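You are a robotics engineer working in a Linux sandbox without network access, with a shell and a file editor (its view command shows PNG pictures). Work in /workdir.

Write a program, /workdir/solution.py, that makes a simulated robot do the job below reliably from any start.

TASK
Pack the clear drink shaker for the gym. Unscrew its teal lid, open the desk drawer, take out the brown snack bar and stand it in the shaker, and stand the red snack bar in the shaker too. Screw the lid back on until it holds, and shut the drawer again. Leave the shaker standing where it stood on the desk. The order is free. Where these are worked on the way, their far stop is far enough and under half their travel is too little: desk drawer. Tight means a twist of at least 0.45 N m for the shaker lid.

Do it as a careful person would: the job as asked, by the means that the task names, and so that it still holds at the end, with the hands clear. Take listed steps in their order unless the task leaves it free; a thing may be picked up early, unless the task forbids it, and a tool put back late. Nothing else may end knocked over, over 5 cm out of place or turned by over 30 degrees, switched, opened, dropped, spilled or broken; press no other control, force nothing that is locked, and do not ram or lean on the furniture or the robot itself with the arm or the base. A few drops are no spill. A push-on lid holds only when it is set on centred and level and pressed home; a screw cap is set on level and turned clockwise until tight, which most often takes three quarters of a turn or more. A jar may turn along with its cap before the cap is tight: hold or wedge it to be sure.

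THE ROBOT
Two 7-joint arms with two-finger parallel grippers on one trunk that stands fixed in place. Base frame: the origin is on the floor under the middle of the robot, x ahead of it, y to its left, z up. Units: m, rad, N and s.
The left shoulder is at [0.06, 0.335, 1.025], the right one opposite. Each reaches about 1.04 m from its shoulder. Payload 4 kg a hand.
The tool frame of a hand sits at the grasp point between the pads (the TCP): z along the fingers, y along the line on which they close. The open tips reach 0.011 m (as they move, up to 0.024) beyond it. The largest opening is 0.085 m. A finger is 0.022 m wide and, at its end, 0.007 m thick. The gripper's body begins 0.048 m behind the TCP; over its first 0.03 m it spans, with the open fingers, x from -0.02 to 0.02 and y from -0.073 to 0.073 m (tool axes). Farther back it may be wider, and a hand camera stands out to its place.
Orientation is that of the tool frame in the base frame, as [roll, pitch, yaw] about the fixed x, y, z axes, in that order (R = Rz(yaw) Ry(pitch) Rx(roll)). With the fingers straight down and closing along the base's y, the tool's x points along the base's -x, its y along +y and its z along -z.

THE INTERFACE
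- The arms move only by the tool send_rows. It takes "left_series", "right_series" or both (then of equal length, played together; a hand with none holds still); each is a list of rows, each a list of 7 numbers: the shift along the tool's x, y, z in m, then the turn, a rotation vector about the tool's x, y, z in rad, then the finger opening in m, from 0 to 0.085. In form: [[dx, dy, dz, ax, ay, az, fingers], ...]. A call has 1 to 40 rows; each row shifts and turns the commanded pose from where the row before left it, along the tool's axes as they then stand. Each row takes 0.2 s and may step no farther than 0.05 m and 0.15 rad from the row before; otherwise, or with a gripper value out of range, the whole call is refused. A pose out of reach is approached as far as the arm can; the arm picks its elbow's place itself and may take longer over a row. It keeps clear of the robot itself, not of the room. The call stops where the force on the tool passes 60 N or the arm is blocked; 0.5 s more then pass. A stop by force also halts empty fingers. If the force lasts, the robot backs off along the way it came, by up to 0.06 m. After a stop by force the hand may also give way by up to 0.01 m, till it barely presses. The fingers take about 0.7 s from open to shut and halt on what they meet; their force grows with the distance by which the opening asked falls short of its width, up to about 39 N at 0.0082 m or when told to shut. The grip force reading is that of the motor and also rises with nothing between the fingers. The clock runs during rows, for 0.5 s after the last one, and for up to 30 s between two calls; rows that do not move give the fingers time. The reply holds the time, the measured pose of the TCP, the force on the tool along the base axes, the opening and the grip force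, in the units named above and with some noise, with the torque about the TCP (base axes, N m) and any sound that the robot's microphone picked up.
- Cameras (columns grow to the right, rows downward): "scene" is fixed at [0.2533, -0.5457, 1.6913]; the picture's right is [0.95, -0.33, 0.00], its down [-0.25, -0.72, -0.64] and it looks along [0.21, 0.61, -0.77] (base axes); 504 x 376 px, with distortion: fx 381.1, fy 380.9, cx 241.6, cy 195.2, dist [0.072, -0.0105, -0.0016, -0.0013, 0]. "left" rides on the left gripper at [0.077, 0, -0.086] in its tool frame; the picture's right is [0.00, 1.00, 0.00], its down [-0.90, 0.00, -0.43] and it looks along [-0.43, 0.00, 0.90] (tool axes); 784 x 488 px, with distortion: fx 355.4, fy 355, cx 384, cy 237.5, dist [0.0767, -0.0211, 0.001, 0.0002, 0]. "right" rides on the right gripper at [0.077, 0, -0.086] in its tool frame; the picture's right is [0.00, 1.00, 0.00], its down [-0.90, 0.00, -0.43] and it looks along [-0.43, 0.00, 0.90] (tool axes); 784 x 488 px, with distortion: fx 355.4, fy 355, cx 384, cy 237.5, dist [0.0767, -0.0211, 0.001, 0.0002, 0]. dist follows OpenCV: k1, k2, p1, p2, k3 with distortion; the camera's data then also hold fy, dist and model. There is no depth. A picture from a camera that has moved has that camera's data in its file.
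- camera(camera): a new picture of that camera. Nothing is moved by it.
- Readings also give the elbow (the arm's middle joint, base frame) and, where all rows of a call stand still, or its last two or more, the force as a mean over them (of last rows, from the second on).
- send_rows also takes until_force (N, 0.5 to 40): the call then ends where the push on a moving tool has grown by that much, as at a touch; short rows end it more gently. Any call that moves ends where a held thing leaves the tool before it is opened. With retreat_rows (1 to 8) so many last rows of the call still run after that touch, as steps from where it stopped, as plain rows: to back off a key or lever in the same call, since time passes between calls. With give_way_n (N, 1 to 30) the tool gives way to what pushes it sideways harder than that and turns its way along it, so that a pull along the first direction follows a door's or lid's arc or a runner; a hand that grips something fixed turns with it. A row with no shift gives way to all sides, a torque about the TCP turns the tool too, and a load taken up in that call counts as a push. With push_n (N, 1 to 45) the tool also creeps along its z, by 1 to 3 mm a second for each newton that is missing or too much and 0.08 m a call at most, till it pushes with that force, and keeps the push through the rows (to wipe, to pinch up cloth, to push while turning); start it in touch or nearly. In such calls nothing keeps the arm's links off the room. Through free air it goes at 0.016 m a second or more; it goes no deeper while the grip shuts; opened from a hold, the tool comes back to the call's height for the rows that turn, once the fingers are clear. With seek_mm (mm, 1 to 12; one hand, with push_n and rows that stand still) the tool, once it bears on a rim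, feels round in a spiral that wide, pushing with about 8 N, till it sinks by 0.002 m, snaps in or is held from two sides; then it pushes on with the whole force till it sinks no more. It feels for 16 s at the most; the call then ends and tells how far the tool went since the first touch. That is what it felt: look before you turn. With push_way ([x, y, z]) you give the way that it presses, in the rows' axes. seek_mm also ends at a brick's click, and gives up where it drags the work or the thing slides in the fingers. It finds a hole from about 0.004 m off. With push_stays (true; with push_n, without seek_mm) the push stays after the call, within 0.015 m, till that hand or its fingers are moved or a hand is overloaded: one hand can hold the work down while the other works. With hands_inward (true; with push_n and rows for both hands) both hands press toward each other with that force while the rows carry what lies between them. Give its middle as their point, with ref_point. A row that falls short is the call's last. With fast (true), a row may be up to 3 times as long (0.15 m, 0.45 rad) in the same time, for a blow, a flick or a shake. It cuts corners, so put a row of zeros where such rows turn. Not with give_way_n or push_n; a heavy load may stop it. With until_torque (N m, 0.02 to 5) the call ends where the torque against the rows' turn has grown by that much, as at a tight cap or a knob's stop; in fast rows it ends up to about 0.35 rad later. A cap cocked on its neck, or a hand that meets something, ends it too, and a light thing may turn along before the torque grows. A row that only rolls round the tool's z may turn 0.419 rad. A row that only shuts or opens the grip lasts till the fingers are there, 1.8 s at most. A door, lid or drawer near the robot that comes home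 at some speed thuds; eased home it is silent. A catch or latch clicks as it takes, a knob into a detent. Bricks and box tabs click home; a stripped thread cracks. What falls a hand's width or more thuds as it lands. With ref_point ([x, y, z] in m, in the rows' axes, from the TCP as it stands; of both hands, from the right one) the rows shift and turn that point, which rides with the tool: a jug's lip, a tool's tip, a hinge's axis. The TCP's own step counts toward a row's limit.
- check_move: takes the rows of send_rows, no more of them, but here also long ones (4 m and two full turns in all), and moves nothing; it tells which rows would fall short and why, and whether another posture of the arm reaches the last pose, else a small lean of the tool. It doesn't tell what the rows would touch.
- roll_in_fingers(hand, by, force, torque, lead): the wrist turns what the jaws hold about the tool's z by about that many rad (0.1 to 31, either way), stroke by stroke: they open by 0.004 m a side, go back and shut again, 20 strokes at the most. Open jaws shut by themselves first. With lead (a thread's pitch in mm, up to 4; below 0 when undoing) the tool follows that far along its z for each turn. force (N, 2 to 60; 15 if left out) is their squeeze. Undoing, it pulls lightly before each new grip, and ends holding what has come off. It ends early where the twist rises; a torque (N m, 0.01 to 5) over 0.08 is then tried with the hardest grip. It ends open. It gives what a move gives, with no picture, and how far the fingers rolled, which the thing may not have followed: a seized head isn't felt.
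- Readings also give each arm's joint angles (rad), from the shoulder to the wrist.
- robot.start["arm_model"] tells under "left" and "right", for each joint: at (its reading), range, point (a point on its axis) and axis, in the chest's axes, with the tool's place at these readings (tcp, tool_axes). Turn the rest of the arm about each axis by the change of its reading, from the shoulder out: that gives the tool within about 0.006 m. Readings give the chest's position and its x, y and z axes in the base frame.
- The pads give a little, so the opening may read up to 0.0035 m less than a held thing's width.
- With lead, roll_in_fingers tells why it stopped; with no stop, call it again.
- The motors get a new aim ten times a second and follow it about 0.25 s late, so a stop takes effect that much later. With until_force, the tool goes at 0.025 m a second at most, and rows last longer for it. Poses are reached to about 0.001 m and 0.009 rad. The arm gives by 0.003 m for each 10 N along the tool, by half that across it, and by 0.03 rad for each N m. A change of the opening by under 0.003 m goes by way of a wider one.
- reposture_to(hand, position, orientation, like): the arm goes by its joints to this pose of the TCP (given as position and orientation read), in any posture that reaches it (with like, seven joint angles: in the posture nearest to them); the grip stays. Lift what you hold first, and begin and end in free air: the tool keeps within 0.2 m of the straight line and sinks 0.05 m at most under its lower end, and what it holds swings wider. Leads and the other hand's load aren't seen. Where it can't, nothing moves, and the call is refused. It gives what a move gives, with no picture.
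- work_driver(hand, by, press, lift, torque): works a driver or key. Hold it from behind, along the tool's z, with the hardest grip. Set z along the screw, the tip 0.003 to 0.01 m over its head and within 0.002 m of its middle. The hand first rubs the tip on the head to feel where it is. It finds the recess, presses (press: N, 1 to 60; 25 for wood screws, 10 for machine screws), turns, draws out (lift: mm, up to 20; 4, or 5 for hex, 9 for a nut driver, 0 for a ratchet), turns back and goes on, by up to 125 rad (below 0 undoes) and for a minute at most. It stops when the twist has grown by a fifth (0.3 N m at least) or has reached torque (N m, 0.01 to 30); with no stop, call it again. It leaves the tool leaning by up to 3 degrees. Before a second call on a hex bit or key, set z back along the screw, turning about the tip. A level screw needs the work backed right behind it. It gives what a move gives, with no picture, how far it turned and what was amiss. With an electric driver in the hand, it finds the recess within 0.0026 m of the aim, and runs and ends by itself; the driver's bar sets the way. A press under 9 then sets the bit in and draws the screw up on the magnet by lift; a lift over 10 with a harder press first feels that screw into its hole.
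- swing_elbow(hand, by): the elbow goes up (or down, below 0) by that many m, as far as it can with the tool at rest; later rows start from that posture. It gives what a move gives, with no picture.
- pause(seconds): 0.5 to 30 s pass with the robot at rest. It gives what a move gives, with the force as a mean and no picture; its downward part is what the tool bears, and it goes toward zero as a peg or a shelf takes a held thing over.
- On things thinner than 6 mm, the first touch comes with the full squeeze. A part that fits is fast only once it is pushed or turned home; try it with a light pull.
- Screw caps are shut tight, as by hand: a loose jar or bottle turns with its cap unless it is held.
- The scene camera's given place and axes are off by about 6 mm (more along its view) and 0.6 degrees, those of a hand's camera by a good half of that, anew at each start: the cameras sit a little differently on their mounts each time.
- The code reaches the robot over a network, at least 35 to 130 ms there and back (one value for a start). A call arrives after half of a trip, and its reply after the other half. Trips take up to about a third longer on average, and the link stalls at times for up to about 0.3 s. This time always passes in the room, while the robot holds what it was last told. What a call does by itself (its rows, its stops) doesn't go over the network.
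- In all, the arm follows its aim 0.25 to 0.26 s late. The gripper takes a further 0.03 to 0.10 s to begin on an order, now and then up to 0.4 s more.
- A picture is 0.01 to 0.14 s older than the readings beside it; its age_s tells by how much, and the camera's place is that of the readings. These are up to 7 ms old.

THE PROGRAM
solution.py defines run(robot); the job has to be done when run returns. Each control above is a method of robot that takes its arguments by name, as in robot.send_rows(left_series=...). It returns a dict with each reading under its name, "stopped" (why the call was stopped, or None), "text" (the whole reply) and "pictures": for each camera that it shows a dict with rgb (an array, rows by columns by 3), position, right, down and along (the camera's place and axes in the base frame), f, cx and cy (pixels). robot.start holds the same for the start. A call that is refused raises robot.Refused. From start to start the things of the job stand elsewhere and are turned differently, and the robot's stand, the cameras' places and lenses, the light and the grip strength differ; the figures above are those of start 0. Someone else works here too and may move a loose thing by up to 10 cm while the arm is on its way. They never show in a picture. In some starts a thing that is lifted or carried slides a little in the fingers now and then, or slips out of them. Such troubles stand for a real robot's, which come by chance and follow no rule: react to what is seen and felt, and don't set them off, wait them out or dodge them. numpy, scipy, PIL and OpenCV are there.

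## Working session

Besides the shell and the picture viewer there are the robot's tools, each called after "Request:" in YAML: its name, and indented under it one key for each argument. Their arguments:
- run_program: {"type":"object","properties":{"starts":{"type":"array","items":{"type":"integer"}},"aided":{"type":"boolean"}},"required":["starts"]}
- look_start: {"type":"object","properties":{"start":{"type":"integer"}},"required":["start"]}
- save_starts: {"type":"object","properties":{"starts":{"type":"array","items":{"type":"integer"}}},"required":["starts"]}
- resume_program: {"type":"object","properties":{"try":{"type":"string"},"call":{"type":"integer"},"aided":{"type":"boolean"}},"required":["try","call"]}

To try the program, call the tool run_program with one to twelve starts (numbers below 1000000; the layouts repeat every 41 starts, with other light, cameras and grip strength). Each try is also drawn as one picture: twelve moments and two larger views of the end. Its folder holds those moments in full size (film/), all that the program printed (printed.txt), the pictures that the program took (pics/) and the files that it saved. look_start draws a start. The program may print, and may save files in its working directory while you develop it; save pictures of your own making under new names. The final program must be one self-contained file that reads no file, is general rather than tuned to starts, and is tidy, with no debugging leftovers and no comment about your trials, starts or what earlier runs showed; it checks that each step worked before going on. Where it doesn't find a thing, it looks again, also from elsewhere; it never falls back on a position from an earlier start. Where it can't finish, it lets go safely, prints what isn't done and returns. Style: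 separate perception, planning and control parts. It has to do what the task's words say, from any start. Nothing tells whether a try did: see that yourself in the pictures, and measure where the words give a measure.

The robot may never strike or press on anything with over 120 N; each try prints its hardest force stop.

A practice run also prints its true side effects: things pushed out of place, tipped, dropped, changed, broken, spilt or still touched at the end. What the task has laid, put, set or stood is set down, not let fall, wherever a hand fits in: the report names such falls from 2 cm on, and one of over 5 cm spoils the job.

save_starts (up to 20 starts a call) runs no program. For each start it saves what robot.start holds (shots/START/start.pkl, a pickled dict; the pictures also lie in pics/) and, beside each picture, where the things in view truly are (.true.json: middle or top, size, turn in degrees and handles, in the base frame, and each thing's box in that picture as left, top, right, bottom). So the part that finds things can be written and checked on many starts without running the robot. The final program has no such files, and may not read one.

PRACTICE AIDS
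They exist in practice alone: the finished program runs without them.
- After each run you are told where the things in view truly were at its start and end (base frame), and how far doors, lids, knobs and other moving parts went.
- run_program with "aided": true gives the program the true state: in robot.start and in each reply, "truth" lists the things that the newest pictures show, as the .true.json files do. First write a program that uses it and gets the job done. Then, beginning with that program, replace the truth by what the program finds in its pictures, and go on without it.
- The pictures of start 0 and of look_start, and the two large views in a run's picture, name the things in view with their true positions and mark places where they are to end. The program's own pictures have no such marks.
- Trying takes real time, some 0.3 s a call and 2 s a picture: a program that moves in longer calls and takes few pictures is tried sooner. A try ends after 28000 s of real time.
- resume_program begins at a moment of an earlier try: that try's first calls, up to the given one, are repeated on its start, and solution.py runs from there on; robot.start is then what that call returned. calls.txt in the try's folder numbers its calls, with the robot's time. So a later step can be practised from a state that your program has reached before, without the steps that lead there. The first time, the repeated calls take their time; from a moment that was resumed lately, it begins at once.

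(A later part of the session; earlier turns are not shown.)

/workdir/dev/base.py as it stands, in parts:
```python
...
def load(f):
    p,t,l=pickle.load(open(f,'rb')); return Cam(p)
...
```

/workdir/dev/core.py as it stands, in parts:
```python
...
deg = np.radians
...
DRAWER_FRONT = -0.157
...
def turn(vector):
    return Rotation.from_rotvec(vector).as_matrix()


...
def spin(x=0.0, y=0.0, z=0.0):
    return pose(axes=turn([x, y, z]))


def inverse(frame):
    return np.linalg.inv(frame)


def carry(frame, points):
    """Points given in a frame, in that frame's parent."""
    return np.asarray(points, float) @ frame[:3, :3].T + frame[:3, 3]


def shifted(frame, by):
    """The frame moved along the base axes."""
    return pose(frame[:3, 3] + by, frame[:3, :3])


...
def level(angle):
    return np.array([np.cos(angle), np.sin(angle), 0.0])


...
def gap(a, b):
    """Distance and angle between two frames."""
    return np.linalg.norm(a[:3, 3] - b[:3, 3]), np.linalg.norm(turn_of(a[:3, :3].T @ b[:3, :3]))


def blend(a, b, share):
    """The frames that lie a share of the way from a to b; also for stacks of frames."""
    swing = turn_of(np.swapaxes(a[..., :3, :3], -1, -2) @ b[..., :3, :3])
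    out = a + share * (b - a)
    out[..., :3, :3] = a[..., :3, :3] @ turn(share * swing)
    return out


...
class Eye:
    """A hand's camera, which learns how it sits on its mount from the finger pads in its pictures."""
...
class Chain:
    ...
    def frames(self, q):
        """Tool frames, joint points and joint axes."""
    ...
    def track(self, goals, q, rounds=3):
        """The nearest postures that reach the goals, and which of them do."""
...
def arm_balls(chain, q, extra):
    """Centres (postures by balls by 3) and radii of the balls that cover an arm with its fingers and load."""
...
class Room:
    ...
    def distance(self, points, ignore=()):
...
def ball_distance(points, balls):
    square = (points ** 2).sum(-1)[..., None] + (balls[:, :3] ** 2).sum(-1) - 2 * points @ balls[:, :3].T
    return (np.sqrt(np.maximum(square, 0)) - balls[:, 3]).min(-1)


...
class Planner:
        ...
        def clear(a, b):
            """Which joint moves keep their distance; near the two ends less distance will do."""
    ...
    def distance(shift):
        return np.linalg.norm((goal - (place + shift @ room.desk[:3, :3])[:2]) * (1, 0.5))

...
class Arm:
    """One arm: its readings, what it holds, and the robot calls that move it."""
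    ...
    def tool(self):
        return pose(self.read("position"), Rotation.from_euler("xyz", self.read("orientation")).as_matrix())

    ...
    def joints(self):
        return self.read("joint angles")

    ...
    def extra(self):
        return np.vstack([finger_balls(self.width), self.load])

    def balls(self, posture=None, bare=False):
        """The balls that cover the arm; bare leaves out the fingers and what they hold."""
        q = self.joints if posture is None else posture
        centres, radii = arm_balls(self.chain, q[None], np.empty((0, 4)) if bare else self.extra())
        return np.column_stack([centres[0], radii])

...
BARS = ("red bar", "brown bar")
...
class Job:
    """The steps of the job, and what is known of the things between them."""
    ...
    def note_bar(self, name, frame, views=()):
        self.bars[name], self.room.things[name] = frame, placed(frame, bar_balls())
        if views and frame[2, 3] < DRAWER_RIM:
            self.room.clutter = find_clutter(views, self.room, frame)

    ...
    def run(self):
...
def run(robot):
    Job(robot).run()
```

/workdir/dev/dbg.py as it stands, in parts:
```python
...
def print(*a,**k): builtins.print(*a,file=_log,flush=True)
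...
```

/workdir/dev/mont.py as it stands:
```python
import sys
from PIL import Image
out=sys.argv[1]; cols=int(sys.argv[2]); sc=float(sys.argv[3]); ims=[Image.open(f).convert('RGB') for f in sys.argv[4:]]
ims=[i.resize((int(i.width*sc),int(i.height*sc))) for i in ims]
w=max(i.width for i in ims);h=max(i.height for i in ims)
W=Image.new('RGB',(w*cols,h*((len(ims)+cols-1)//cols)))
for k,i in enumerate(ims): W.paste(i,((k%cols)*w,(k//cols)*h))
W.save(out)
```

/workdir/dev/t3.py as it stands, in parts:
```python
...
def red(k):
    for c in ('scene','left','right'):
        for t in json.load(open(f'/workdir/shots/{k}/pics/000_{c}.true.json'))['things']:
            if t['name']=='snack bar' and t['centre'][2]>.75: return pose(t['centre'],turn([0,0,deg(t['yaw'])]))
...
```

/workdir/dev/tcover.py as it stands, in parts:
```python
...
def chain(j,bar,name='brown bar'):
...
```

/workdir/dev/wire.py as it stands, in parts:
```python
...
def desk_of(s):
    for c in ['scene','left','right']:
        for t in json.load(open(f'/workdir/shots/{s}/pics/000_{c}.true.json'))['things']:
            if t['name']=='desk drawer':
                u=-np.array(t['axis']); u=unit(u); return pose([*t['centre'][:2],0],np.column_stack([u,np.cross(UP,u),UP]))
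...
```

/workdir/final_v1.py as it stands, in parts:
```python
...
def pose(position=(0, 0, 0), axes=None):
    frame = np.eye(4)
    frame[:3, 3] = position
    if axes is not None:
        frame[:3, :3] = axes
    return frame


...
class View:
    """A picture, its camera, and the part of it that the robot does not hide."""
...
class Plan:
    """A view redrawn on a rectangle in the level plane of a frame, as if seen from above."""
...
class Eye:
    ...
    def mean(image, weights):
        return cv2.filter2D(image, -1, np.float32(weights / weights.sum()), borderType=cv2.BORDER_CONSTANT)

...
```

View /tmp/m.png

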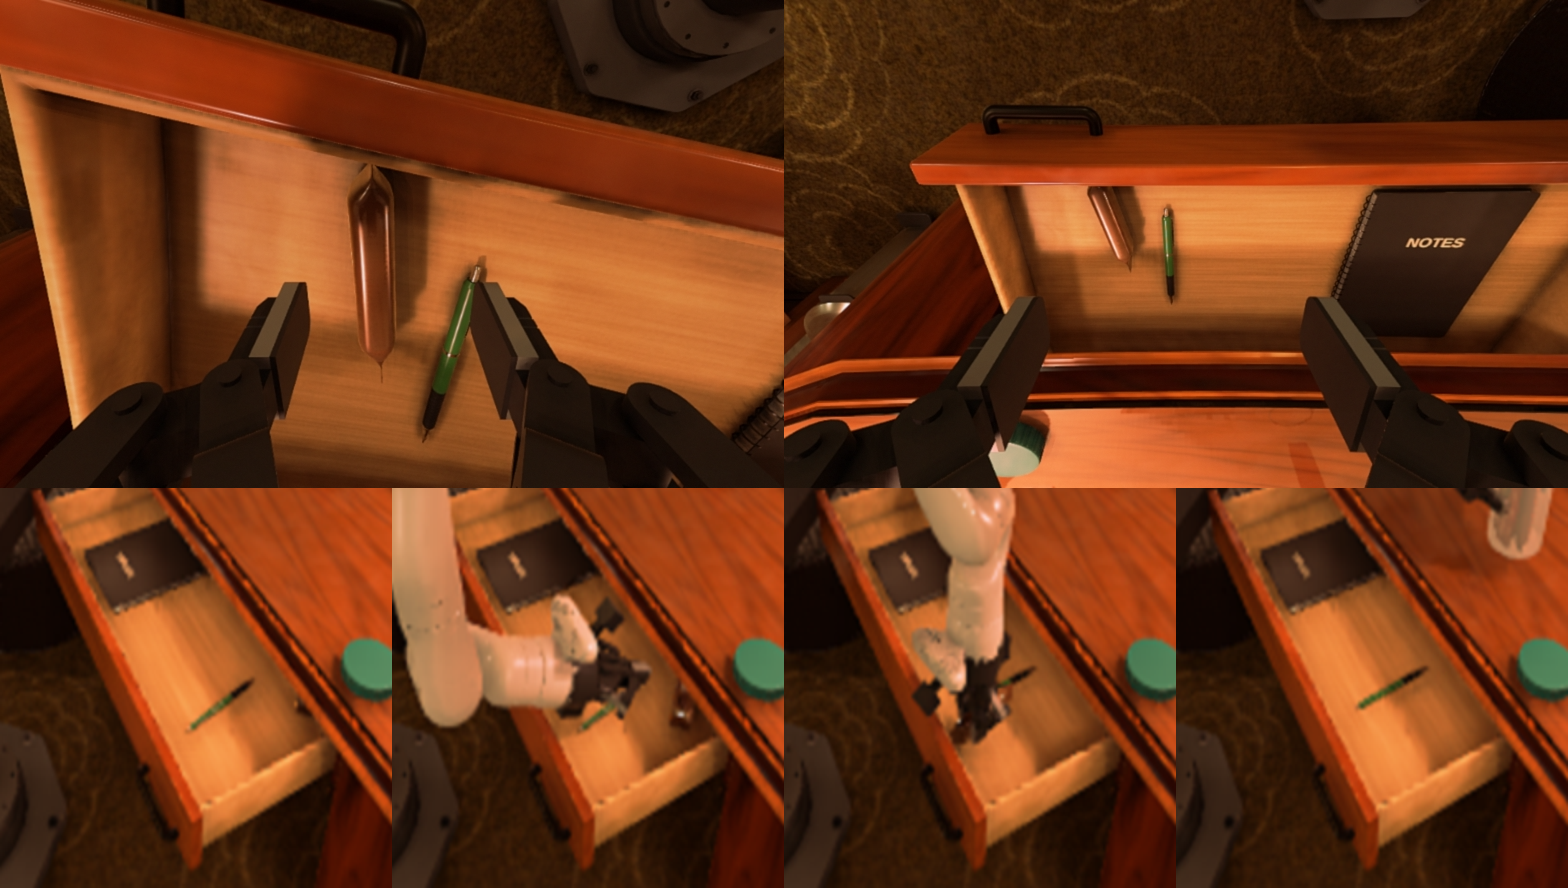

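```bash
cd /workdir && cat > /tmp/pen.py <<'E'
import json,sys,numpy as np,cv2
sys.path.insert(0,'/workdir')
import final_v1 as S
def pen(f):
    p=json.load(open(f+'.json')); p['rgb']=cv2.imread(f+'.png')[:,:,::-1]
    v=S.View(p); pl=S.Plan(v,S.pose([0,0,.651]),(.45,-.2),(.8,.15),.001)
    m=(pl.rgb[...,1]>pl.rgb[...,0]*.95)&(pl.rgb[...,1]>1.6*pl.rgb[...,2])&(pl.rgb[...,1]>25)
    pts=pl.spots[m][:,:2]
    if len(pts)<30: return print(f[-9:],'none')
    c=np.median(pts,0); pts=pts[np.linalg.norm(pts-c,axis=1)<.06]; d=np.linalg.svd(pts-pts.mean(0))[2][0]
    print(f[-9:],len(pts),pts.mean(0).round(3),round(np.degrees(np.arctan2(d[1],d[0]))%180))
for n in (291,389,406,425,446,458,494,500,502): pen(f'runs/045_start256/pics/{n}_right')
E
python3 /tmp/pen.py; grep -l "pen was" runs/*/printed.txt | head
```

```text
291_right 463 [ 0.597 -0.046] 54
389_right 468 [ 0.597 -0.046] 54
406_right 457 [ 0.597 -0.045] 54
425_right 462 [ 0.597 -0.045] 54
446_right 464 [ 0.597 -0.046] 55
458_right 651 [ 0.597 -0.049] 54
494_right 556 [ 0.579 -0.022] 47
500_right 492 [ 0.586 -0.015] 51
502_right 620 [ 0.582 -0.019] 49
```

```bash
cd /workdir && nproc; grep -h "left the" runs/*/log.txt runs/*/printed.txt 2>/dev/null | grep Trouble | sort | uniq -c; cat dev/fake.py dev/dry.py dev/ed.py; sed -n '/^def shaker_in_fingers/,/^def find_lid/p' src/b_see.py
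```

```text
2
      1 Trouble in letting go: the lid left the left hand.
      3 Trouble: the brown bar left the left hand.
      8 Trouble: the brown bar left the right hand.
      5 Trouble: the red bar left the left hand.
      6 Trouble: the red bar left the right hand.
import pickle,numpy as np
from core import *
import wire
np.set_printoptions(precision=3,suppress=True,linewidth=200)
class FakeRobot:
    Refused=RuntimeError
    def __init__(s,n): s.start=pickle.load(open(f'/workdir/shots/{n}/start.pkl','rb'))
def fake_travel(self,q):
    t=self.chain.frames(q[None])[0][0]; self.command=t
    self.readings[self.hand+'_joint angles']=q; self.readings[self.hand+'_position']=t[:3,3]; self.readings[self.hand+'_orientation']=Rotation.from_matrix(t[:3,:3]).as_euler('xyz')
def job_of(layout):
    Arm.travel=fake_travel
    j=Job(FakeRobot(layout)); j.room.desk=wire.desk_of(layout); j.room.surveyed=True; j.room.pulled=drawer_reach(j.room.desk)
    j.park(*j.arms); return j
def bar_at(j,u,v,yaw): return j.room.desk@pose([u-j.room.pulled,v,DRAWER_FLOOR+BAR_THICK/2])@spin(z=deg(yaw))
"""kinematic dry run of the job on a layout"""
import sys,pickle,json,time,traceback; sys.path.insert(0,'/workdir/dev')
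import core; from core import *
from wire import desk_of
from t3 import red
BROWN=json.load(open('/workdir/dev/brown.json'))
W={}
def shaker_of(k):
    for c in ('scene','left','right'):
        for t in json.load(open(f'/workdir/shots/{k}/pics/000_{c}.true.json'))['things']:
            if t['name']=='drink shaker': return pose([*t['centre'][:2],.78])
class DryEyes:
    def __init__(s,p): pass
    def view(s,*a,**k): return 1
    def desk(s,v): return W['desk']
    def shaker(s,v,room,capped,near=None): return W['job'].shaker if W['job'].shaker is not None else W['shaker']
    def lid(s,v,room,near=None): return W['job'].lid
    def bar(s,v,room,name,surface,near=None):
        if near is not None: return near
        if name in W['job'].bars and name not in W: return W['job'].bars[name] if abs(W['job'].bars[name][2,3]-surface)<.05 else None
        b=W.pop(name)
        if name=='brown bar': b=W['desk']@pose([b[0]-room.pulled,b[1],.6565],turn([0,0,deg(b[2])]))
        return b
    def __getattr__(s,n): return lambda *a,**k: None
core.Eyes=DryEyes
def ctx(): return [f.name for f in traceback.extract_stack() if hasattr(Job,f.name)][-1]
def setq(a,q):
    T=a.chain.frames(q[None])[0][0]; r=a.readings; h=a.hand
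    r[h+'_joint angles']=q; r[h+'_position']=T[:3,3]; r[h+'_orientation']=Rotation.from_matrix(T[:3,:3]).as_euler('xyz')
def move(a,*route):
    q=a.joints[None]; here=a.tool
    for g in route:
        l,s=gap(here,g)
        for sh in np.linspace(0,1,2+int(max(l/.03,s/.15)))[1:]: q,ok=a.chain.track(blend(here,g,sh)[None],q,4)
        here=g
    setq(a,q[0]); a.command=route[-1]
    if not ok[0]: print('   short',ctx(),np.round(gap(a.tool,route[-1]),3))
def feel(a,*route,step=0,angle=0,**o):
    W['calls']+=1; c=ctx(); g=route[-1]; l=gap(a.tool,g)[0]; f=o.get('until_force'); back=None
    if c=='slide_drawer': back={5:.018,12:.02}.get(f)
    elif c=='return_shaker' and f: back=.02
    elif c=='unscrew' and f==3: back=.004
    elif c=='lay_lid_aside' and f==3: back=.008
    elif c in('seat_lid','put_down') and f: back=.01
    elif c=='drag_bar' and f==3: back=.008
    elif c=='drag_bar' and 'push_n' in o:
        j=W['job']; n=W['name']; j.note_bar(n,shifted(j.bars[n],g[:3,3]-a.tool[:3,3])); W['notes'].append('drag')
    elif 'until_torque' in o: a.readings[a.hand+'_wrist_torque']=-a.tool[:3,2]
    move(a,*route[:-1],g if back is None else blend(a.tool,g,1-back/l)); return back is not None
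def fingers(a,w):
    W['calls']+=1; a.opening=w
    if w>0: a.forget()
    else:
        c=ctx(); w={'take_shaker':.079,'grip_lid':.075,'take_bar':.0333,'drag_bar':0}.get(c)
        if c=='slide_drawer': w=.012 if a.width<.04 else .026
        if c=='hand_over': w=.02 if a.width>.05 else .003; W['notes']+=['ho']*(w<.01)
    a.readings[a.hand+'_width']=w; return w
def call(a,name,**k):
    W['calls']+=1
    if name=='reposture_to': setq(a,np.array(k['like']))
    return {'stopped':None,'pictures':{'left':0,'right':0,'scene':0}}
Arm.feel,Arm.fingers,Arm.call=feel,fingers,call
_tb=Job.take_bar
def tb(s,name): W['name']=name; return _tb(s,name)
Job.take_bar=tb
def attempt(s,step,*a):
    try: step(*a); return True
    except Trouble as t:
        W['notes'].append(f'FAIL {step.__name__}{a or ""}: {t} @'+'/'.join(f.name for f in traceback.extract_tb(t.__traceback__)[1:])); raise SystemExit
Job.attempt=attempt
class Fake:
    def __init__(s,k): s.start=pickle.load(open(f'/workdir/shots/{k}/start.pkl','rb'))
def dry(k):
    W.clear(); W.update({'desk':desk_of(k),'shaker':shaker_of(k),'red bar':red(k),'brown bar':BROWN.get(str(k),(0,-.15,30)),'calls':0,'notes':[]})
    t=time.time(); j=W['job']=Job(Fake(k)); core.print=lambda *a:None
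    try: j.run()
    except SystemExit: pass
    print(k,W['calls'],'%.0fs'%(time.time()-t),*W['notes'],flush=True); return j
if __name__=='__main__':
    for k in sys.argv[1:]: dry(int(k))
class F:
    def __init__(s,p): s.p='/workdir/'+p; s.s=open(s.p).read()
    def __enter__(s): return s
    def __exit__(s,e,*a):
        if e is None: open(s.p,'w').write(s.s)
    def sub(s,a,b,n=1):
        assert s.s.count(a)>=1 and (n==0 or s.s.count(a)==n),(a,s.s.count(a)); s.s=s.s.replace(a,b)
    def between(s,a,b,new):
        assert s.s.count(a)==1,(a,s.s.count(a))
        i=s.s.index(a); j=s.s.index(b,i+1) if b else len(s.s); s.s=s.s[:i]+new+s.s[j:]

    def save(s): open(s.p,'w').write(s.s)
def files(): return [F('src/%s.py'%n) for n in ('a_head','b_see','c_plan','d_ctrl','e_job')]
def shaker_in_fingers(view, guess, held):
    """The frame of the shaker between the fingers of the hand that took the view (or None), and whether it is capped.

    Standing, it may be a little off along the desk; held, it may have slid along its axis or swung between the pads.
    """
    def both_sides(view, frame, reach, height):
        near = ring_match(view, frame, reach, height)
        return lambda frames: (near(frames) * (1 + far_line_likeness(view, frames @ pose(height * UP)))
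                               * (frames[:, :3, 2] @ guess[:3, 2]) ** 30)

    waist, height = guess @ pose(SHAKER_WAIST * UP), RING_HEIGHT - SHAKER_WAIST
    facing = spin(z=heading(-carry(inverse(waist), view.place)))
    moves = (lattice((0.002, 0.001, 0.0005, 0, 0.02, 0), (3, 3, 80, 0, 8, 0)) if held
             else lattice((0.0007, 0.0007, 0.0004, 0, 0, 0), (24, 9, 8, 0, 0, 0)))
    moved = nudged(waist @ facing @ pose(-0.02 * held * UP), moves)
    line = line_likeness(view, moved @ pose(height * UP), 0.002, 45)
    likely = moved[line >= 0.6 * line.max()]
    shown = line[line >= 0.6 * line.max()] * (1 + far_line_likeness(view, likely @ pose(height * UP)))
    likely = likely[np.argsort(-shown)[:4000]]
    waist = likely[both_sides(view, likely[0], 2.5, height)(likely).argmax()]
    waist, match = fit_outline(view, waist, both_sides, height, (0.0004, 0.0004, 0.0002, 0, 0.005 * held, 0),
                               (4, 2, 3, 0, 3, 0))
    bands = [values_at(view, dark_tealness(view.rgb), waist[None], near_arc(LID_RADIUS, height + rise, 60))
             for rise in (0.0075, 0.01, 0.0125)]
    LOG["held"] = line.max(), match
    frame = waist @ inverse(facing) @ pose(-SHAKER_WAIST * UP)
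    return frame if line.max() > 0.6 and match > 0.2 else None, bool(np.median(bands, axis=2).max() > 1.15)


def find_lid(views, desk, near=None):
```

```bash
cd /workdir && cp -r src src_bak7 && ./build && cat > dev/dry2.py <<'E'
"""kinematic dry run of the job on a layout; k>=41: things are moved at random"""
import os; os.environ['OMP_NUM_THREADS']=os.environ['OPENBLAS_NUM_THREADS']='1'
import sys,pickle,json,time,traceback; sys.path.insert(0,'/workdir/dev')
import core; from core import *
from wire import desk_of
from t3 import red
np.set_printoptions(precision=3,suppress=True,linewidth=200)
BROWN=json.load(open('/workdir/dev/brown.json'))
W={}
def shaker_of(k):
    for c in ('scene','left','right'):
        for t in json.load(open(f'/workdir/shots/{k}/pics/000_{c}.true.json'))['things']:
            if t['name']=='drink shaker': return pose([*t['centre'][:2],.78])
class V:
    def hide_balls(s,b): pass
Arm.view=lambda a: V(); Job.scene_view=lambda j: V(); Eye.calibrate=lambda *a: None
core.find_desk=lambda v: W['desk']
core.find_shaker=lambda v,d,c,near=None: W['job'].shaker if W['job'].shaker is not None else W['shaker']
core.find_lid=lambda v,d,near=None: W['job'].lid
core.find_clutter=lambda *a: np.empty((0,3))
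core.shaker_in_fingers=lambda v,g,held: (g,True)
core.bar_in_fingers=lambda v,t,b: b
def find_bar(v,room,name,surface,near=None,lenient=False):
    j=W['job']
    if name in j.bars:
        b=j.bars[name]
        if abs(b[2,3]-surface)>.05: return None
        return b@spin(z=np.pi) if near is not None and b[:3,0]@near[:3,0]<0 else b
    b=W[name]
    return W['desk']@pose([b[0]-room.pulled,b[1],.6565],turn([0,0,deg(b[2])])) if name=='brown bar' else b
core.find_bar=find_bar
def stack(): return [f.name for f in traceback.extract_stack() if hasattr(Job,f.name)]
def ctx(): return stack()[-1]
def setq(a,q):
    T=a.chain.frames(q[None])[0][0]; r=a.readings; h=a.hand
    r[h+'_joint angles']=q; r[h+'_position']=T[:3,3]; r[h+'_orientation']=Rotation.from_matrix(T[:3,:3]).as_euler('xyz')
NEAR={'unscrew','grip_lid','lift_lid','seat_lid','screw_tight','meet','hand_over','pack','put_lid_on','cap','turn_over'}
def watch(a,qs,secs):
    c=ctx(); cen,r=arm_balls(a.chain,qs,a.extra()); j=W['job']
    o=(ball_distance(cen,a.other.balls(bare=c in NEAR))-r).min(1)
    if o.min()<(-.003 if c in NEAR else .015) and o.min()<min(o[0],o[-1] if c=='present' else 1)-.004: W['notes'].append(f'OTHER {c} {o.min():.3f}')
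    st=stack(); ig=['drawer']*('slide_drawer' in st)+['shaker']*(c in('grip_shaker','return_shaker') or 'take_shaker' in st and c=='close_in')+['lid']*('take_lid' in st or c=='put_down')+list(BARS)*('take_bar' in st)
    d=(a.room.distance(cen,ig)-r).min(1)
    if c not in('slide_drawer','drag_bar') and d.min()<-.004 and d.min()<d[0]-.004 and not (c in('return_shaker','put_down') and d.argmin()==len(d)-1 and len(d)<5): W['notes'].append(f'ROOM {c} {d.min():.3f}')
    for b in (a,a.other):
        if b.thing:
            T=b.chain.frames(qs)[0] if b is a else b.tool[None]
            p=carry(inverse(j.room.desk),(T@b.held)[:,:3,3])
            desk=(p[:,0]>-.11)&(p[:,1]>-.52)&(p[:,1]<.44); drawer=~desk&(p[:,0]>DRAWER_FRONT-j.room.pulled+.04)&(abs(p[:,1])<.28)
            W['over'].setdefault(b.thing[-3:],np.zeros(3)); W['over'][b.thing[-3:]]+=secs*np.array([desk.mean(),drawer.mean(),(~desk&~drawer).mean()])
def move(a,*route,step=.02):
    q=a.joints[None]; here=a.tool; qs=[q[0]]; secs=.7
    for g in route:
        l,s=gap(here,g); secs+=.2*max(l/step,s/.1)
        for sh in np.linspace(0,1,2+int(max(l/.03,s/.15)))[1:]: q,ok=a.chain.track(blend(here,g,sh)[None],q,4); qs.append(q[0])
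        here=g
    watch(a,np.array(qs),secs); setq(a,q[0]); a.command=route[-1]
    if not ok[0]: W['notes'].append(f'short {ctx()} {np.round(gap(a.tool,route[-1]),3)}')
def feel(a,*route,step=.006,angle=0,**o):
    W['calls']+=1; c=ctx(); g=route[-1]; l=gap(a.tool,g)[0]; f=o.get('until_force'); back=None
    if c=='slide_drawer': back={5:.018,12:.025}.get(f)
    elif c in('return_shaker','set_down') and f==4: back=.025
    elif c=='unscrew' and f==3: back=.004
    elif c in('seat_lid','put_down') and f: back=.01
    elif c=='drag_bar' and f==3: back=.008
    elif c=='drag_bar' and 'push_n' in o:
        j=W['job']; n=W['name']; j.note_bar(n,shifted(j.bars[n],(carry(g,[0,0,.024])-carry(a.tool,[0,0,.024]))*[1,1,0])); W['notes'].append('drag')
    elif 'until_torque' in o: a.readings[a.hand+'_wrist_torque']=-1.1*a.tool[:3,2]; move(a,*route); return True
    move(a,*route[:-1],g if back is None else blend(a.tool,g,1-back/l),step=step); return back is not None
def fingers(a,w):
    W['calls']+=1; a.opening=w
    if w==0:
        c=ctx(); w={'grip_shaker':.080,'grip_lid':.075,'take_bar':.0333,'grip_bar':.0333}.get(c,0)
        if c=='slide_drawer': w=.012 if a.width<.04 else .026
        if c=='hand_over':
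            W['probe']=W.get('probe',0)+1; w=.02 if W['probe']%4 else .003
            if w<.01: W['notes']+=['ho%s'%carry(inverse(a.room.desk),a.tool[:3,3])[:2].round(2)]
    a.readings[a.hand+'_width']=w; watch(a,a.joints[None],1.3); return w
def call(a,name,**k):
    W['calls']+=1
    if name=='reposture_to':
        q=np.array(k['like']); watch(a,a.joints+np.linspace(0,1,9)[:,None]*(q-a.joints),2.3); setq(a,q)
    return {'stopped':None}
Arm.feel,Arm.fingers,Arm.call=feel,fingers,call
Job.note_drawer_front=lambda *a: None
_tb=Job.take_bar
def tb(s,name): W['name']=name; return _tb(s,name)
Job.take_bar=tb
def attempt(s,step,*a):
    try: step(*a); return True
    except Trouble as t:
        W['notes'].append(f'FAIL {step.__name__}{a or ""}: {t} @'+'/'.join(f.name for f in traceback.extract_tb(t.__traceback__)[1:])); raise SystemExit
Job.attempt=attempt
class Fake:
    def __init__(s,k): s.start=pickle.load(open(f'/workdir/shots/{k}/start.pkl','rb'))
def dry(n):
    k=n%41; rng=np.random.default_rng(n)
    W.clear(); W.update({'desk':desk_of(k),'shaker':shaker_of(k),'red bar':red(k),'brown bar':BROWN.get(str(k),(0,-.15,30)),'calls':0,'notes':[],'over':{}})
    while n>=41:
        nm=('shaker','red bar')[rng.integers(2)]; ot=W['red bar' if nm=='shaker' else 'shaker']
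        F=shifted(W[nm],rng.uniform(.03,.09)*level(rng.uniform(0,7))); p=carry(inverse(W['desk']),F[:3,3])
        if -.09<p[0]<.15 and -.4<p[1]<.4 and np.linalg.norm((F-ot)[:2,3])>.11 and min(np.linalg.norm(F[:2,3]-[.06,s]) for s in(.335,-.335))<.99: W[nm]=F; break
    t=time.time(); j=W['job']=Job(Fake(k)); core.print=lambda *a:None
    try: j.run()
    except SystemExit: pass
    print(n,W['calls'],'%.0fs'%(time.time()-t),*['%s:%s'%(a,'/'.join('%.0f'%x for x in b)) for a,b in W['over'].items()],*W['notes'],flush=True); return j
if __name__=='__main__':
    for k in sys.argv[1:]: dry(int(k))
E
cd dev; (timeout 500 python3 dry2.py 1 0 2 3 4 > o1 2>&1 & timeout 500 python3 dry2.py 10 5 6 7 9 > o2 2>&1; wait); cat o1 o2
```

```text
1 335 21s ker:42/89/94 lid:58/10/8 bar:61/138/0 OTHER return_shaker -0.040 ho[-0.29  0.18] ho[-0.29  0.31] ho[-0.29  0.17]
0 355 22s ker:115/115/0 lid:6/39/36 bar:73/138/0 ho[-0.19  0.01] ho[-0.19 -0.12] ho[-0.19  0.01]
2 345 17s ker:123/120/0 lid:6/40/37 bar:78/130/4 ho[-0.24 -0.07] ho[-0.24  0.06] ho[-0.24 -0.08]
3 319 21s ker:158/63/0 lid:45/34/0 bar:19/157/0 ho[-0.28 -0.06] ho[-0.28 -0.06]
4 352 19s ker:166/43/0 lid:48/29/0 bar:14/196/0 ho[-0.3  -0.02] ho[-0.22  0.06] ho[-0.31 -0.04]
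10 185 25s ker:62/62/0 lid:26/6/0 bar:9/72/2 ho[-0.26 -0.18] drag FAIL pack('brown bar',): no clear way for the right arm @pack/hand_over/meet/travel
5 384 24s ker:34/200/0 lid:33/42/2 bar:4/210/2 drag drag drag ho[-0.32 -0.12] ho[-0.29  0.01] ho[-0.29 -0.13]
6 312 16s ker:116/99/0 lid:34/40/1 bar:63/99/1 ho[-0.24  0.06] ho[-0.24  0.04]
7 335 19s ker:126/110/0 lid:6/36/35 bar:74/92/33 ho[-0.27 -0.17] ho[-0.24 -0.17]
9 339 26s ker:133/93/0 lid:68/7/0 bar:78/111/18 ho[-0.24 -0.12] ho[-0.24  0.01] ho[-0.24 -0.13]
```

```bash
cd /workdir && dev/pl 045_start247 | tr ';' '\n' | awk '$2>1180 && $2<1520' | tr '\n' ';'
```

```text
579 1185.5 639_right;582 1191.2 642_right;589 1206.9 650_right;594 1215.8 655_left;595 1215.9 656_right;599 1226.9 660_right;602 1232.4 663_right;605 1237.9 666_right;612 1253.6 673_right;617 1263.4 678_left;618 1263.6 679_right;622 1274.6 684_right;625 1280.0 687_right;628 1285.6 690_right;635 1303.5 697_right;640 1312.6 702_left;641 1312.8 703_right;645 1323.7 707_right;648 1329.6 710_right;651 1335.1 713_right;658 1350.8 721_right;663 1360.1 726_left;664 1360.3 727_right;668 1370.5 731_right;671 1375.8 734_right;674 1381.4 737_right;681 1397.7 744_right;686 1407.4 749_left;687 1407.6 750_right;691 1418.7 755_right;694 1424.1 758_right;697 1429.7 761_right;704 1445.6 768_right;709 1455.2 773_left;710 1455.4 774_right;714 1466.5 778_right;717 1471.8 781_right;720 1477.2 784_right;727 1494.5 792_right;732 1504.2 797_left;733 1504.3 798_right;737 1515.5 802_right;
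```

```bash
cd /workdir && P=runs/045_start247/pics; python3 dev/mont.py /tmp/m.png 3 0.6 $P/{650,656,660,663,666,673}_right.png
```

```text
(no output)
```

View /tmp/m.png

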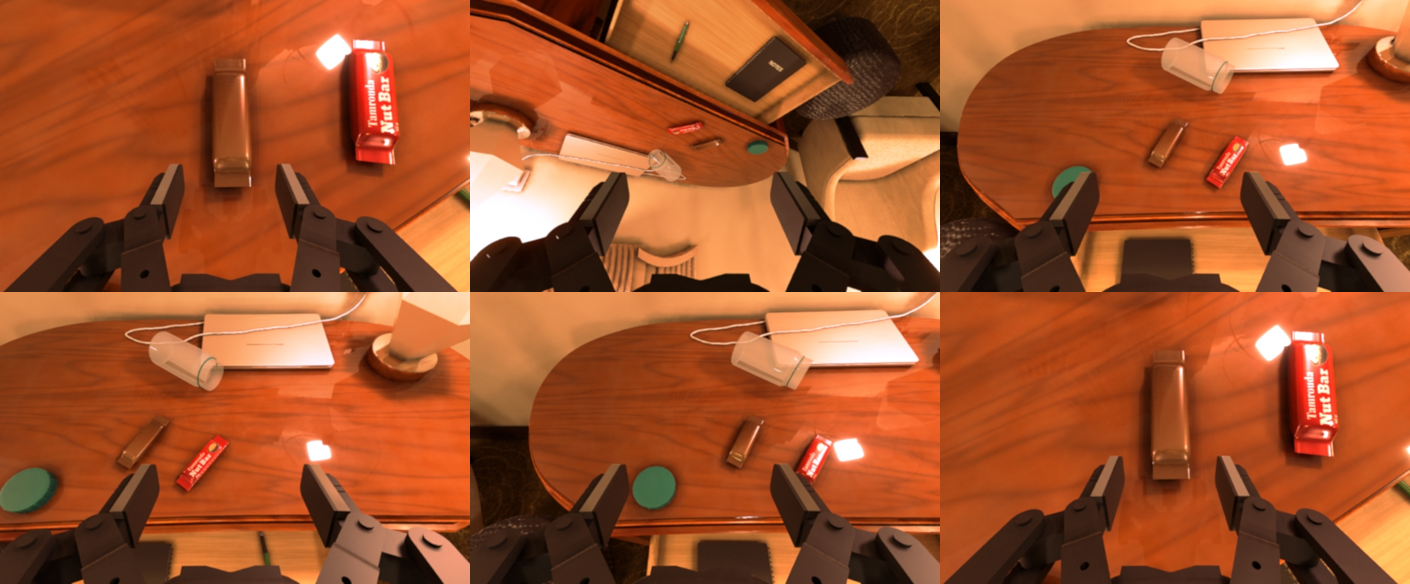

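```bash
cd /workdir && cat dev/tb2.py dev/data.py dev/bv.py; sed -n '/^class Edges/,/^def box/p' src/b_see.py; sed -n '/^class Eye/,/^def squared_up/p' src/b_see.py; ls runs/*/v*bar*.pkl | wc -l
```

```text
from tbar import *
# re-run find_bar on all saved views; prints error statistics
import multiprocessing as mp
def one(f):
    d=rec(f)
    if d['cam']=='scene' or not d['truth']: return None
    name='brown bar' if 'red bar' in d['packed'] else 'red bar'; sf=.646 if name[0]=='b' else .78
    if 'drawer_views' in f and sf>.7 or 'overview' in f and sf<.7 or sf<.7 and d['pulled']<.1: return None
    t=truth(d,'snack bar',lambda t:abs(t['centre'][2]-sf-.0105)<.004); v=view_of(d); v.hide_balls(d['other']); room=room_of(d)
    T=t and pose(t['centre'],turn([0,0,deg(t['yaw'])])); close='close_in' in f
    if close and (t is None or np.linalg.norm(T[:3,3]-d['tool'][:3,3])>.19): return None
    rng=np.random.default_rng(int(d['tag'].split('_')[2])); near=T@pose([*rng.normal(0,.005,2),0])@spin(z=rng.normal(0,.07)) if close else None
    b=find_bar([v],room,name,sf,near,close); o=LOG["bar"]; vis=0
    if t: p=surface_plan(v,room,sf,near); c=p.covered(carry(T,BAR_BODY)); vis=(c*p.clear).sum()/max(1,c.sum())
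    E=inverse(T)@b if t and b is not None else None
    e=[*(E[:2,3]*1000),np.degrees(wrap(heading(E[:3,0]),np.pi))] if E is not None else [np.nan]*3 if b is None else [999]*3
    return d['tag'],[name[0]=='b',close,vis,max([x[0] for x in o],default=0),*e]
if __name__=='__main__':
    cv2.setNumThreads(1)
    fs=[f for pat in('take_bar-close_in','drawer_views*','desk_views*') for f in files(pat,sys.argv[1] if len(sys.argv)>1 else '0[23]*')]
    R=[r for r in mp.Pool(2).map(one,fs,8) if r]; pickle.dump(R,open('/tmp/tb2.pkl','wb')); A=np.array([r[1] for r in R],float)
    for br in(0,1):
        for cl in(0,1):
            k=(A[:,0]==br)&(A[:,1]==cl); m=A[k]; e=np.abs(m[:,4:]); lim=(13,7,9) if cl else (30,20,25); bad=(e>lim).any(1)
            print('brown' if br else 'red','close' if cl else 'far',len(m),'missed',int((np.isnan(e[:,0])&(m[:,2]>(.3 if cl else .6))).sum()),'of',int((m[:,2]>.6).sum()),'bad',bad.sum(),'p50',np.nanpercentile(e,50,axis=0).round(1),'p90',np.nanpercentile(e,90,axis=0).round(1))
            if len(sys.argv)>2:
                for i in np.flatnonzero(k)[bad][:int(sys.argv[2])]: print('   ',R[i][0],A[i,2:].round(1))
import sys,pickle,glob,json,time,os; sys.path.insert(0,'/workdir/dev')
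from core import *
np.set_printoptions(precision=4, suppress=True, linewidth=200)
def rec(f):
    f=f[:-4]; d=pickle.load(open(f+'.pkl','rb')); d['picture']['rgb']=cv2.imread(f+'.png')[:,:,::-1].copy(); d['file']=f
    d['cam']=os.path.basename(f).split('_')[1]; d['start']=int(f.split('_start')[1].split('/')[0]); d['tag']=f.split('/')[-2][:3]+'_%d_'%d['start']+os.path.basename(f)[1:6]; return d
def files(pat,runs='0[1-9]*'): return sorted(glob.glob(f'/workdir/runs/{runs}_start*/v*{pat}.png'))
def start_of(k): return pickle.load(open(f'/workdir/shots/{k}/start.pkl','rb'))
def tool_of(r,h): return pose(r[h+'_position'],Rotation.from_euler('xyz',r[h+'_orientation']).as_matrix())
def save(ims,cols,out='m'):
    h=max(i.shape[0] for i in ims); w=max(i.shape[1] for i in ims); W=np.zeros((h*((len(ims)+cols-1)//cols),w*cols,3),np.uint8)
    for k,i in enumerate(ims):
        i=np.clip(i,0,255).astype(np.uint8); W[k//cols*h:k//cols*h+i.shape[0],k%cols*w:k%cols*w+i.shape[1]]=i if i.ndim==3 else i[...,None]
    cv2.imwrite(f'/workdir/pics/{out}.png',W[:,:,::-1])
_eyes={}
def view_of(d):
    if d['cam']=='scene': return View(d['picture'])
    key=(d['start'],d['cam'])
    if key not in _eyes:
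        cache=f'/workdir/dev/cache/{key[0]}_{key[1]}.pkl'; e=Eye()
        if os.path.exists(cache): e.correction,e.match=pickle.load(open(cache,'rb'))
        else:
            for f in sorted(glob.glob(os.path.dirname(d['file'])+f'/v*_{d["cam"]}_*.png'))[:3]:
                x=rec(f); e.view(x['picture'],x['tool'],x['width'])
            os.makedirs('/workdir/dev/cache',exist_ok=True); pickle.dump((e.correction,e.match),open(cache,'wb'))
        e.calibrate=lambda *a:None; _eyes[key]=e
    return _eyes[key].view(d['picture'],d['tool'],d['width'])
def truth(d,name,pred=lambda t:True):
    return next((t for t in d['truth'] or [] if t['name']==name and pred(t)),None)
from data import *
ims=[]; n=0
for f in files('view_from*')+files('take_bar-close_in'):
    d=rec(f); t=truth(d,'snack bar',lambda t:t['centre'][2]<.7)
    if not t: continue
    v=view_of(d); c=np.array(t['centre']); 
    if v.depth(c)<.05 or np.linalg.norm(v.place-c)>.5: continue
    u,w=np.meshgrid(np.arange(-.1,.1,.001),np.arange(-.06,.06,.001)); px=v.project(carry(pose(c,turn([0,0,deg(t['yaw'])])),np.stack([u,w,0*u+.004],-1)))
    if v.sample(v.clear,px)[45:75,40:160].mean()<.7: continue
    n+=1
    if n%2: continue
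    o=v.sample(v.rgb,px); r,g,b=np.moveaxis(o,-1,0); h=(g-b)/(np.maximum(r-b,0)+8); ims+= [np.hstack([o,np.dstack([h*300]*3)])]
print(len(ims)); save(ims[:28],4)
class Edges:
    """Spots along straight edges of a thing, each with its outward direction in one view."""

    def __init__(self, view, frame, starts, ends, spacing=5.0):
        def pixels(points):
            return view.project(carry(frame, points))

        counts = np.clip(np.linalg.norm(pixels(ends) - pixels(starts), axis=1) / spacing, 1, 40).astype(int)
        runs = np.repeat(ends - starts, counts, axis=0)
        shares = np.concatenate([(np.arange(count) + 0.5) / count for count in counts])
        self.points = np.repeat(starts, counts, axis=0) + runs * shares[:, None]
        self.normals = unit(pixels(self.points + 0.01 * runs) - pixels(self.points) + 1e-9)[:, ::-1] * [-1, 1]
        self.view = view

    @classmethod
    def around(cls, view, frame, corners):
        """The edges of a level polygon whose corners run anticlockwise."""
        return cls(view, frame, corners, np.roll(corners, -1, axis=0))

    @classmethod
    def silhouette(cls, view, frame, body):
        """The outline of a convex body."""
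        pixels = view.project(carry(frame, body)).astype(np.float32)
        return cls.around(view, frame, body[cv2.convexHull(pixels, clockwise=True, returnPoints=False)[:, 0]])

    def contrast(self, image, frames, reach, ways=None):
        """For each frame and spot, how much higher the image is just inside than just outside; nan where hidden."""
        pixels, ways = self.view.project(carry_all(frames, self.points)), self.normals if ways is None else ways
        inner, outer = pixels - reach * ways, pixels + reach * ways
        step = sample(image, inner) - sample(image, outer)
        if image.ndim == 3:
            step = np.linalg.norm(step, axis=-1)
        return np.where(sample(self.view.clear, inner) * sample(self.view.clear, outer) > 0.99, step, np.nan)

    def match(self, image, reach, scale):
        """A score for frames: how many of the spots show a contrast of about this scale."""
        return lambda frames: np.nansum(np.tanh(self.contrast(image, frames, reach).clip(0) / scale), axis=1)

    def facing(self, ways):
        """For each spot and each of some directions in the view, how far the spot belongs to that side."""
        return np.clip(self.normals @ unit(ways).T, 0, None) ** 8

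    def strict_match(self, image, reach, scale, sides, weights):
        """A score from 0 to 1, for which an edge must run the right way and each side of the thing must show."""
        shares, ways = sides / (sides.sum(0) + 1e-9), (self.normals, self.normals[:, ::-1] * [-1, 1])

        def score(frames):
            across, along = (self.contrast(image, frames, reach, way) for way in ways)
            shown = np.nan_to_num(np.tanh((across - np.abs(along)).clip(0) / scale), nan=0.3) @ shares
            return np.exp(np.average(np.log(shown + 0.1), axis=1, weights=weights)) - 0.1
        return score


def box(x, y, z):
class Eye:
    """A hand's camera, which learns how it sits on its mount from the finger pads in its pictures."""

    def __init__(self):
        self.correction, self.match = np.eye(4), 0.45

    def calibrate(self, picture, tool):
        view, ahead = View(picture), spin(y=CAMERA_PITCH)
        pads = carry(inverse(ahead), np.vstack([PAD_EDGES, PAD_EDGES * [1, -1, 1]]))
        edges = Edges(view, tool @ ahead, pads[:, 0], pads[:, 1], spacing=3.0)
        seen = settle(tool @ ahead, edges.match(view.rgb, 2.5, 60), (0.0013, 0.0012, 0.002, 0, 0, 0), 7)
        match = edges.match(view.rgb, 1.3, 60)
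        seen = settle(seen, match, (0.0004, 0.0004, 0.0007, 0, 0, 0.004), 3)
        share = match(seen[None])[0] / len(edges.points)
        if share > self.match:
            self.correction, self.match = ahead @ inverse(seen) @ tool, share

    def view(self, picture, tool, width):
        if width > WIDE - 0.001 and self.match < 0.8:
            self.calibrate(picture, tool)
        view = View(picture, tool @ self.correction @ inverse(tool))
        for body in finger_bodies(width):
            view.hide(carry(tool, body))
        return view


# ---------------------------------------------------------------- the desk

def woodiness(rgb):
    return rgb[..., 0] - rgb[..., 1]


def squared_up(views, desk):
386
```

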